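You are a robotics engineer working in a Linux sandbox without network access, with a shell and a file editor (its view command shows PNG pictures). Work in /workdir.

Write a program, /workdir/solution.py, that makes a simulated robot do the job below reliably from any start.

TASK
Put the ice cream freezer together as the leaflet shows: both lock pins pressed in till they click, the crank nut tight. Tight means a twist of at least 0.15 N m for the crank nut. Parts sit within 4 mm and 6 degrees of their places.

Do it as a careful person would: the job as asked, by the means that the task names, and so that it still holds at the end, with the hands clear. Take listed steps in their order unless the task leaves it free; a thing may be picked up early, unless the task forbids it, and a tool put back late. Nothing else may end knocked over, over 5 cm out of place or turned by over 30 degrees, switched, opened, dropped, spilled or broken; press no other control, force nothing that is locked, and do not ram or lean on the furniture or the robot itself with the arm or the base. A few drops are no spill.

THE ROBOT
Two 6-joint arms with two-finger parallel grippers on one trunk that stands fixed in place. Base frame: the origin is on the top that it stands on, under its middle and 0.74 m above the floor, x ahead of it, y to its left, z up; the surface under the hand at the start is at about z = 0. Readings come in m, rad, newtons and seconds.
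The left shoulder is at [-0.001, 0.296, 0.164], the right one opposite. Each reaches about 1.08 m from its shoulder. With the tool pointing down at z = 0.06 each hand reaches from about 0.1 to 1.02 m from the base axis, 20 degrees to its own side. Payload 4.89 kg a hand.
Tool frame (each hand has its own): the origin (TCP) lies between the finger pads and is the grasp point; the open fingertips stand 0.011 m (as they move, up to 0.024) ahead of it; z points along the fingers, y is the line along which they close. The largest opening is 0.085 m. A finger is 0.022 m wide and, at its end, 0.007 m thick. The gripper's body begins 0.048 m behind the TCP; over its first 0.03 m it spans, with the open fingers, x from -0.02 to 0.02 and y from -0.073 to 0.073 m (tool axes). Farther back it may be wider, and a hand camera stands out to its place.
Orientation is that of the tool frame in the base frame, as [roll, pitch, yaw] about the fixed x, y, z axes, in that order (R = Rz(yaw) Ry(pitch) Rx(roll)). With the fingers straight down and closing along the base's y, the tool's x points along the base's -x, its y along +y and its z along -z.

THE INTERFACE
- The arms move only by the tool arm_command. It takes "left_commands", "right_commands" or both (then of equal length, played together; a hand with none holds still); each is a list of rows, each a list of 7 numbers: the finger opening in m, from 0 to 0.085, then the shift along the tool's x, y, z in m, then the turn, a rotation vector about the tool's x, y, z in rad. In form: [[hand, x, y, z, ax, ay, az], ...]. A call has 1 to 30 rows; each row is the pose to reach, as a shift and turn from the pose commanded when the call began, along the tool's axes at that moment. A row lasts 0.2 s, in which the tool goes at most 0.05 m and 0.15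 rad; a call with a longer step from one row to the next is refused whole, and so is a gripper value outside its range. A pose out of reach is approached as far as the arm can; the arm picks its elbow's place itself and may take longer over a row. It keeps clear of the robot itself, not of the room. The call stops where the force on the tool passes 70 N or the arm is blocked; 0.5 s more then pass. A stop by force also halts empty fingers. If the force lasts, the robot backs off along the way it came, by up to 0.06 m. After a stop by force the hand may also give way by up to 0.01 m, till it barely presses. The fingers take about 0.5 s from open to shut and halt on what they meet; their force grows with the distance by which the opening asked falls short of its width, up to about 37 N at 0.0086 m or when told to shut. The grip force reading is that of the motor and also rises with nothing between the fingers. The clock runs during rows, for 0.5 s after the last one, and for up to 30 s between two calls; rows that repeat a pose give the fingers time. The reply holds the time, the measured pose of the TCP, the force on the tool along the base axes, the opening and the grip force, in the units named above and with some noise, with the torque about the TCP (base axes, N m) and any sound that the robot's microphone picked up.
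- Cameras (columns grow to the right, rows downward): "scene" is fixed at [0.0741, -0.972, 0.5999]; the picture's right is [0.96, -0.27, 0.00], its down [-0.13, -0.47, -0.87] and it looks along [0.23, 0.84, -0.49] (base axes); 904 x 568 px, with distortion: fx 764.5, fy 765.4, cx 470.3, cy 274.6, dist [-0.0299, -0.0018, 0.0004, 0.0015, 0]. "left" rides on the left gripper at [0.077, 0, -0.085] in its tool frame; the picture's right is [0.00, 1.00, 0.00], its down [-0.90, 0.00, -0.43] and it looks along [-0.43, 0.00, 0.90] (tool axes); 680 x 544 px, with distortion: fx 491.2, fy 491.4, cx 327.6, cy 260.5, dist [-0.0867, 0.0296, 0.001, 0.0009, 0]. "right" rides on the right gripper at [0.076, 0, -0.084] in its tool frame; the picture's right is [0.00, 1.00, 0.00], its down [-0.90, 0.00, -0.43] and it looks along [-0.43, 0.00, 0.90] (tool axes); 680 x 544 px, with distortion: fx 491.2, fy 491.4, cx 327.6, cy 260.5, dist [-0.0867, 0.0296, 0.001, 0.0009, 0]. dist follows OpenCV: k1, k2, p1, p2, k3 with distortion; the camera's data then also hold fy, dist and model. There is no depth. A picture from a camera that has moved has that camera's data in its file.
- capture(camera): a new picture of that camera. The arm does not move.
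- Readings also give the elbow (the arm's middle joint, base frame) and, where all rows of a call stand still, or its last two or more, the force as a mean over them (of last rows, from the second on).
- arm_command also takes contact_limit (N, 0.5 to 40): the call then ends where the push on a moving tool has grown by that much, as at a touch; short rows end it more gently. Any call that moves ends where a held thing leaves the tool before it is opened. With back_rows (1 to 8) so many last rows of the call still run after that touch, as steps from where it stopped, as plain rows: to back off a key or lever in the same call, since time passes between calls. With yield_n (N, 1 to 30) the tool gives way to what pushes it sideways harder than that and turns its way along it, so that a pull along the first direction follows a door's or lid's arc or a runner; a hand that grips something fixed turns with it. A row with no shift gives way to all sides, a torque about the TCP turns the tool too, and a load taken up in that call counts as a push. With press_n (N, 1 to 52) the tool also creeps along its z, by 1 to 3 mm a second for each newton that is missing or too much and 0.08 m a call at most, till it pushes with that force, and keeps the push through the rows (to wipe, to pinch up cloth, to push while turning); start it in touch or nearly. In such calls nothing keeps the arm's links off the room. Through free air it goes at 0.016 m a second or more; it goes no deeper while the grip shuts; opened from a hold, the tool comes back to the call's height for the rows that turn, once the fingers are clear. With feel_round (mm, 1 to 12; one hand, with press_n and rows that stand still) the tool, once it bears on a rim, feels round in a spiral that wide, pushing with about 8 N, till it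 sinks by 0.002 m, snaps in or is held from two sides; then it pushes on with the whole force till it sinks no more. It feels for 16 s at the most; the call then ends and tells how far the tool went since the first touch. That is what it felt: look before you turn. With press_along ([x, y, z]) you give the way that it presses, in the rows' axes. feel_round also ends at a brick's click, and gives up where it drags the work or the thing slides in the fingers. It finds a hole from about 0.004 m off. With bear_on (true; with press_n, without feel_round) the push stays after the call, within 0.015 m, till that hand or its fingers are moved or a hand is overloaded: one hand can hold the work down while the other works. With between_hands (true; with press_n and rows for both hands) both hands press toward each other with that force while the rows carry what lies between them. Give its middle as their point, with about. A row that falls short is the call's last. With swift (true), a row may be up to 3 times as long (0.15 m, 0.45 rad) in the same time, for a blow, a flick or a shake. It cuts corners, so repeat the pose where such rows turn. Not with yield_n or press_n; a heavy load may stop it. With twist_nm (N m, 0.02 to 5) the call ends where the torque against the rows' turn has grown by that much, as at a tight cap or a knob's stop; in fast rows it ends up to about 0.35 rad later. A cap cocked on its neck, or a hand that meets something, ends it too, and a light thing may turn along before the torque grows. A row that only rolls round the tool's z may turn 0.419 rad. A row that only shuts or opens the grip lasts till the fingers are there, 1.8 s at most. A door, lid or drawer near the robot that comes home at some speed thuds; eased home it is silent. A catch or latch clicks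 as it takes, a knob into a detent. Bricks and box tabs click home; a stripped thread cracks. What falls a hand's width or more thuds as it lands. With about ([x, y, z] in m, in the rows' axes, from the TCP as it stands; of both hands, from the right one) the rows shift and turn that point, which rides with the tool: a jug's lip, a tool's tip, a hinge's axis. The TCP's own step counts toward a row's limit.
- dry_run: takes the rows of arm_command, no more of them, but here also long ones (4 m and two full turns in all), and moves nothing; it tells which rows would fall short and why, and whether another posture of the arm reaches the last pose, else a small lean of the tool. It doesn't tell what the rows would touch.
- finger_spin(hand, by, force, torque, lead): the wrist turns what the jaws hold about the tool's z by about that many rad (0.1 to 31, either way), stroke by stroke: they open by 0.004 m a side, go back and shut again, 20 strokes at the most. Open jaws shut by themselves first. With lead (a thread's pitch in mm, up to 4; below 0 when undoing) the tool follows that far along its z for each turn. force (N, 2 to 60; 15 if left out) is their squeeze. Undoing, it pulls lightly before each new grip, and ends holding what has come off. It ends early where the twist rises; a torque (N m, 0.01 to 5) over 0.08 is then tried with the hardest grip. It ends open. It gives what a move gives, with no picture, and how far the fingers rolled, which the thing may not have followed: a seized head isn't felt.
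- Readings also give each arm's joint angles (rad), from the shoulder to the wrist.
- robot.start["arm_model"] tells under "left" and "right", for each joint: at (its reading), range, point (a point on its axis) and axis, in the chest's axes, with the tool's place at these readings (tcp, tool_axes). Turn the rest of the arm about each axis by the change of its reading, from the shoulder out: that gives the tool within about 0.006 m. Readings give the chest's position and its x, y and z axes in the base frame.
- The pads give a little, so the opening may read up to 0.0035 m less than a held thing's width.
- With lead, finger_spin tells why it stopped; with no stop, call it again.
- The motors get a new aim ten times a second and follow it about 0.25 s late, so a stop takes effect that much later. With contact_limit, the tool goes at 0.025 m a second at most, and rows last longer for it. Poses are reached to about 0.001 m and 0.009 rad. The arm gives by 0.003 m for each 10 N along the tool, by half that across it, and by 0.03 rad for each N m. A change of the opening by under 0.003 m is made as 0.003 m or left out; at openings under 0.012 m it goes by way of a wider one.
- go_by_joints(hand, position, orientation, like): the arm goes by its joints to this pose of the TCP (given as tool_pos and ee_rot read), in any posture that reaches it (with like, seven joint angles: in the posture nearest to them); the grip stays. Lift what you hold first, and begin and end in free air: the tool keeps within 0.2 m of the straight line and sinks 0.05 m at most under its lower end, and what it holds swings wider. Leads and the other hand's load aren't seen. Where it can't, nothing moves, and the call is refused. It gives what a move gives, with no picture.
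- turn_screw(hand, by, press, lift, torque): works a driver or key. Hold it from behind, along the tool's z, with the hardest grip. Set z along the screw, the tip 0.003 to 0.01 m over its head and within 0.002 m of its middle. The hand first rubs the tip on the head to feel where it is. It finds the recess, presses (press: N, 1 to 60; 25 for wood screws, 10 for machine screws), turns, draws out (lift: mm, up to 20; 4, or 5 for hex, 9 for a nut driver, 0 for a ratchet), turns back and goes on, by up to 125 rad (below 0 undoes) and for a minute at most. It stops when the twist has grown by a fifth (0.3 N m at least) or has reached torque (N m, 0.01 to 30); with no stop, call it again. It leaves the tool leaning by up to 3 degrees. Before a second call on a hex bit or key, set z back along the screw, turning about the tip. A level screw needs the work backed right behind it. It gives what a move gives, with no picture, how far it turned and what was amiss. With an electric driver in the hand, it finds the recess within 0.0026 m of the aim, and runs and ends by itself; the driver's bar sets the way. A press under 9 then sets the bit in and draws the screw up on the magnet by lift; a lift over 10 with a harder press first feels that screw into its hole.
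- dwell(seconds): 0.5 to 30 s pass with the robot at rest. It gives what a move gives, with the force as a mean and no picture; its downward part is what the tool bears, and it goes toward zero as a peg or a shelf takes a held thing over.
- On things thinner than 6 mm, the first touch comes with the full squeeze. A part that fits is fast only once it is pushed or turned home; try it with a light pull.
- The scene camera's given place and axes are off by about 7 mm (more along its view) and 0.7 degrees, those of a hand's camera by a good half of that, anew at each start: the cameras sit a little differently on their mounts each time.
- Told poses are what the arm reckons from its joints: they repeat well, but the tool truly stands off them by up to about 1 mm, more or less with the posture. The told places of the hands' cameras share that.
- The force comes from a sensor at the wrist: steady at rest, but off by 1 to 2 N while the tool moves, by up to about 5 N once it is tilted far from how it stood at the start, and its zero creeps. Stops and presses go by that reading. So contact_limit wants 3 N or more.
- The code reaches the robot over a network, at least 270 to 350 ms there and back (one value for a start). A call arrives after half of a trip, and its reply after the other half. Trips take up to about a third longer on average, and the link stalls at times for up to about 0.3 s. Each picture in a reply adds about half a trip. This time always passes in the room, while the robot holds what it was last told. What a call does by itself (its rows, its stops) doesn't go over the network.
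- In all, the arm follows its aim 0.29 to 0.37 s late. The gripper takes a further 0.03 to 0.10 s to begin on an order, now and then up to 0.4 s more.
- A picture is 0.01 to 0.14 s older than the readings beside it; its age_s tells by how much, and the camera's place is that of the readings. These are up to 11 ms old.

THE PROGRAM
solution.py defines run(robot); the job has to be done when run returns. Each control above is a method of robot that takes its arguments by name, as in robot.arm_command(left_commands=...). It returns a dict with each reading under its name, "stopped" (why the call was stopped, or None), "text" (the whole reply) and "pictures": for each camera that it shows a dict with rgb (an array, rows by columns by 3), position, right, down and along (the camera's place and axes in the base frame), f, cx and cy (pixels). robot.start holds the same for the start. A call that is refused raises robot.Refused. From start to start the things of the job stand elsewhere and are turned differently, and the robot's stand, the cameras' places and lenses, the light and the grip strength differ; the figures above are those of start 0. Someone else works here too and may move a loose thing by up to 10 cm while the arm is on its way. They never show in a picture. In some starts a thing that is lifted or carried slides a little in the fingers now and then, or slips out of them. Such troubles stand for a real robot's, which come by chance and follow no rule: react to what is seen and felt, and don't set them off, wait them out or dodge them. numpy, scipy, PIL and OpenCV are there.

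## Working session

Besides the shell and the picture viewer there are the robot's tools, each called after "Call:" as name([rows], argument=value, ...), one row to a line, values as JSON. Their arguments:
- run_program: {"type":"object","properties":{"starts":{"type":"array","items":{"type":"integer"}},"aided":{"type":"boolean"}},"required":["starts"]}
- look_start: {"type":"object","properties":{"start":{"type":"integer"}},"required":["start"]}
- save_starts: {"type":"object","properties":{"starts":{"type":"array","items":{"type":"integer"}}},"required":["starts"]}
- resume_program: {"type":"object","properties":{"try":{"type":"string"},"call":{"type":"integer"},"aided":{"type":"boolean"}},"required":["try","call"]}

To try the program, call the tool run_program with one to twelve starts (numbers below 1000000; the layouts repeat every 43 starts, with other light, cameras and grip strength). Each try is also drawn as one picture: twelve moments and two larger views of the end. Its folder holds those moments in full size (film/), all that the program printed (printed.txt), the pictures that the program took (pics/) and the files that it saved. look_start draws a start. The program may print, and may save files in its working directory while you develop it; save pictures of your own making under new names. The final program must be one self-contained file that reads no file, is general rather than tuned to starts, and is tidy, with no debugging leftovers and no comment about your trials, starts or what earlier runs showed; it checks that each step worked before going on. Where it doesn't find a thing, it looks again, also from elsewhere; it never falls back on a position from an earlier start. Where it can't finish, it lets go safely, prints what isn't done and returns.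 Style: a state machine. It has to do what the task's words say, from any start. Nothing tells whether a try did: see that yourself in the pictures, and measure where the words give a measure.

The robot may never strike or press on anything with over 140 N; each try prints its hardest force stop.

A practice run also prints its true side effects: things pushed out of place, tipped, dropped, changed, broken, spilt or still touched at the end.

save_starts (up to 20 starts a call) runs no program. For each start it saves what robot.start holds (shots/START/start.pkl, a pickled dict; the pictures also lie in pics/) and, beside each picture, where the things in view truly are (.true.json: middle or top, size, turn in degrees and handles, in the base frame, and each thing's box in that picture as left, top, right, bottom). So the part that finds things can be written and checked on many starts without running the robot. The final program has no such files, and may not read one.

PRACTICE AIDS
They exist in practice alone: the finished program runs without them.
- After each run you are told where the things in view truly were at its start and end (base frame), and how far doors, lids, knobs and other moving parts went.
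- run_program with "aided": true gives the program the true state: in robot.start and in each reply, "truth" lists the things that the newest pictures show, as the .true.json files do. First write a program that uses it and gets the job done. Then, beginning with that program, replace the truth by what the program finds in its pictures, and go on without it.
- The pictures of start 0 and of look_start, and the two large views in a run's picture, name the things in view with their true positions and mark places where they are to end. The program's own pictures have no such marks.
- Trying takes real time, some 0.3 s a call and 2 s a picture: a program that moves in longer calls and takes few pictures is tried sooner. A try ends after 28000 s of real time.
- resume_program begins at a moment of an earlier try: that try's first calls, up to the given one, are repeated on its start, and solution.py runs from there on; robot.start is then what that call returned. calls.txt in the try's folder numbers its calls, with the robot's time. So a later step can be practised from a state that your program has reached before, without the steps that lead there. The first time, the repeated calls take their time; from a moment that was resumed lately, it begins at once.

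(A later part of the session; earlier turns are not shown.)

View /workdir/dev/end058.png

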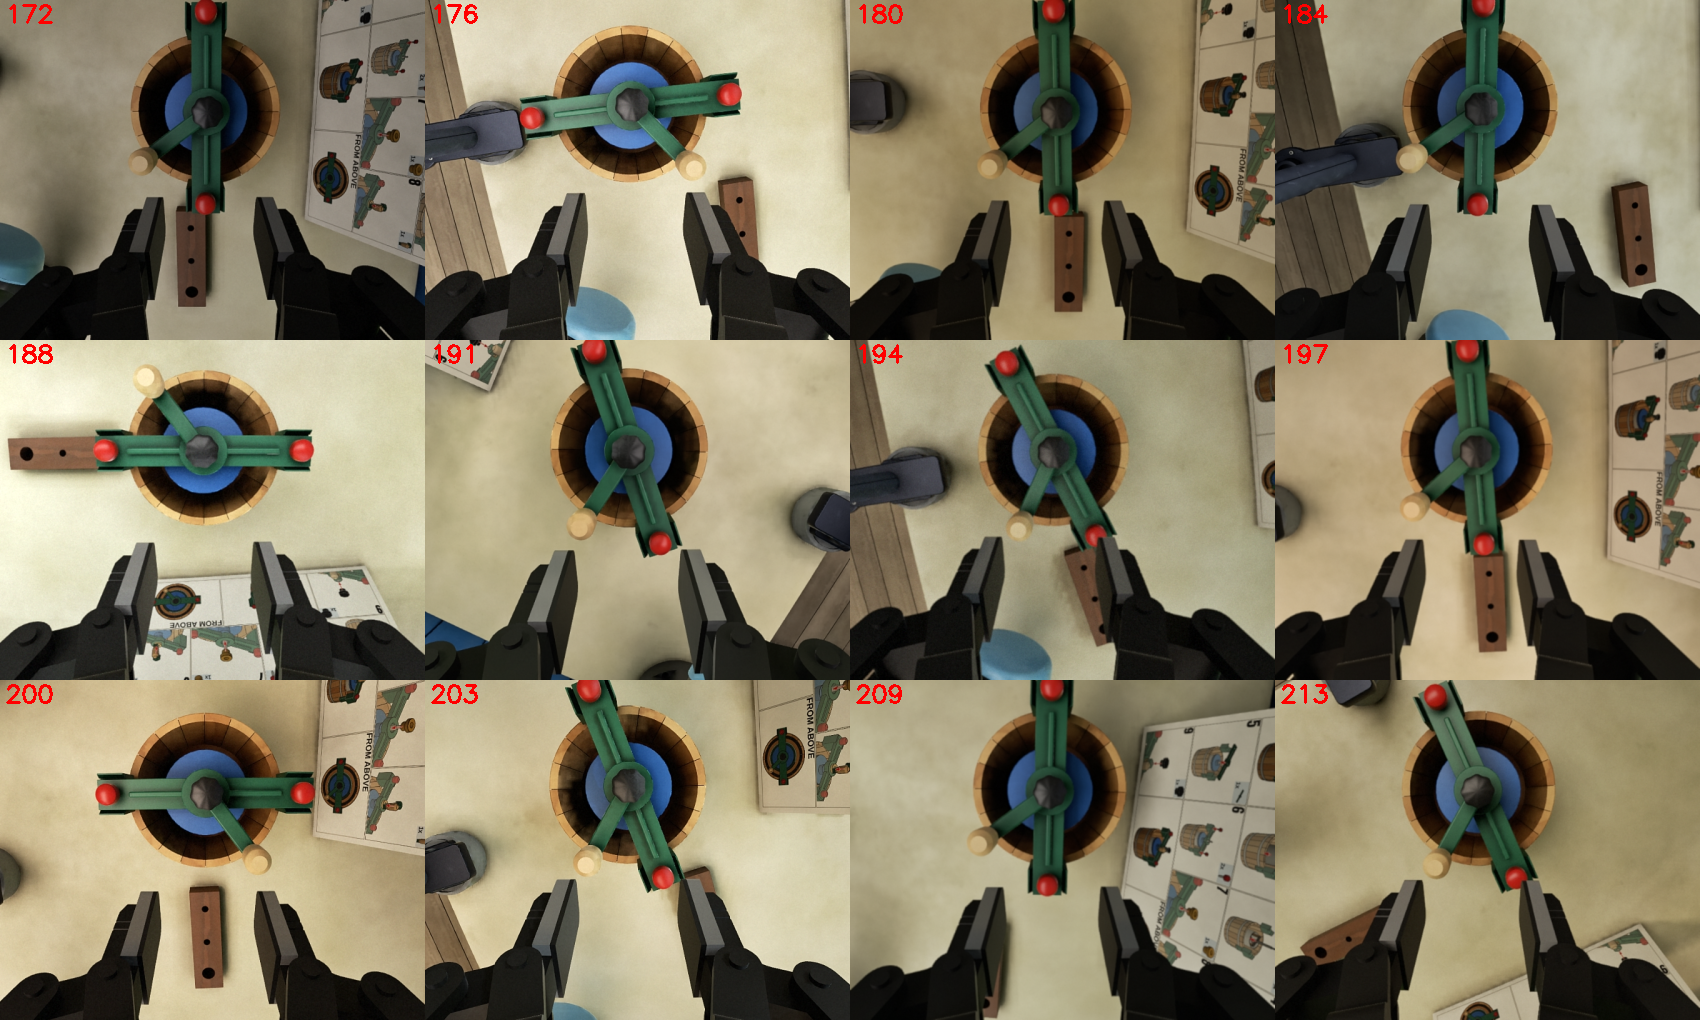

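View /workdir/dev/end197.png

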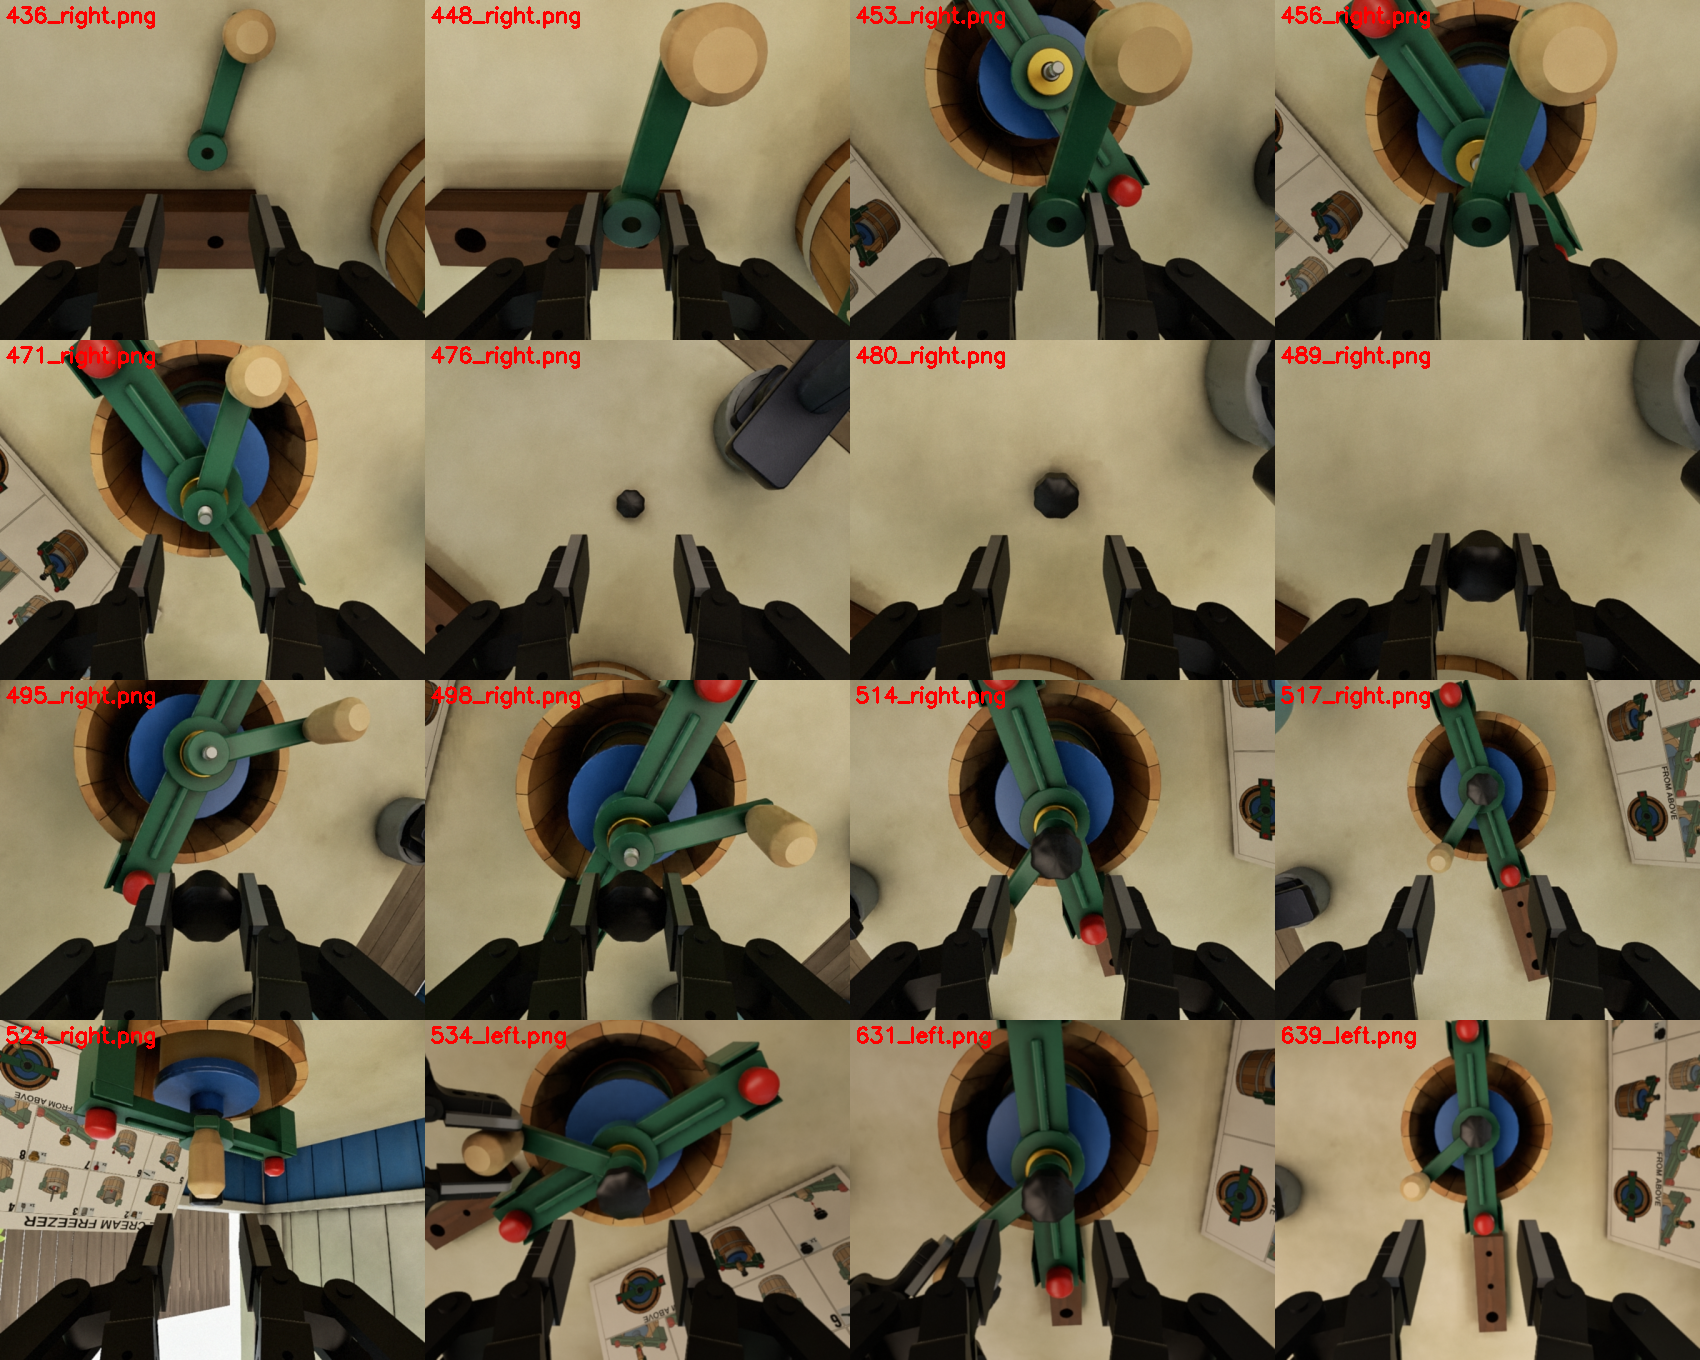

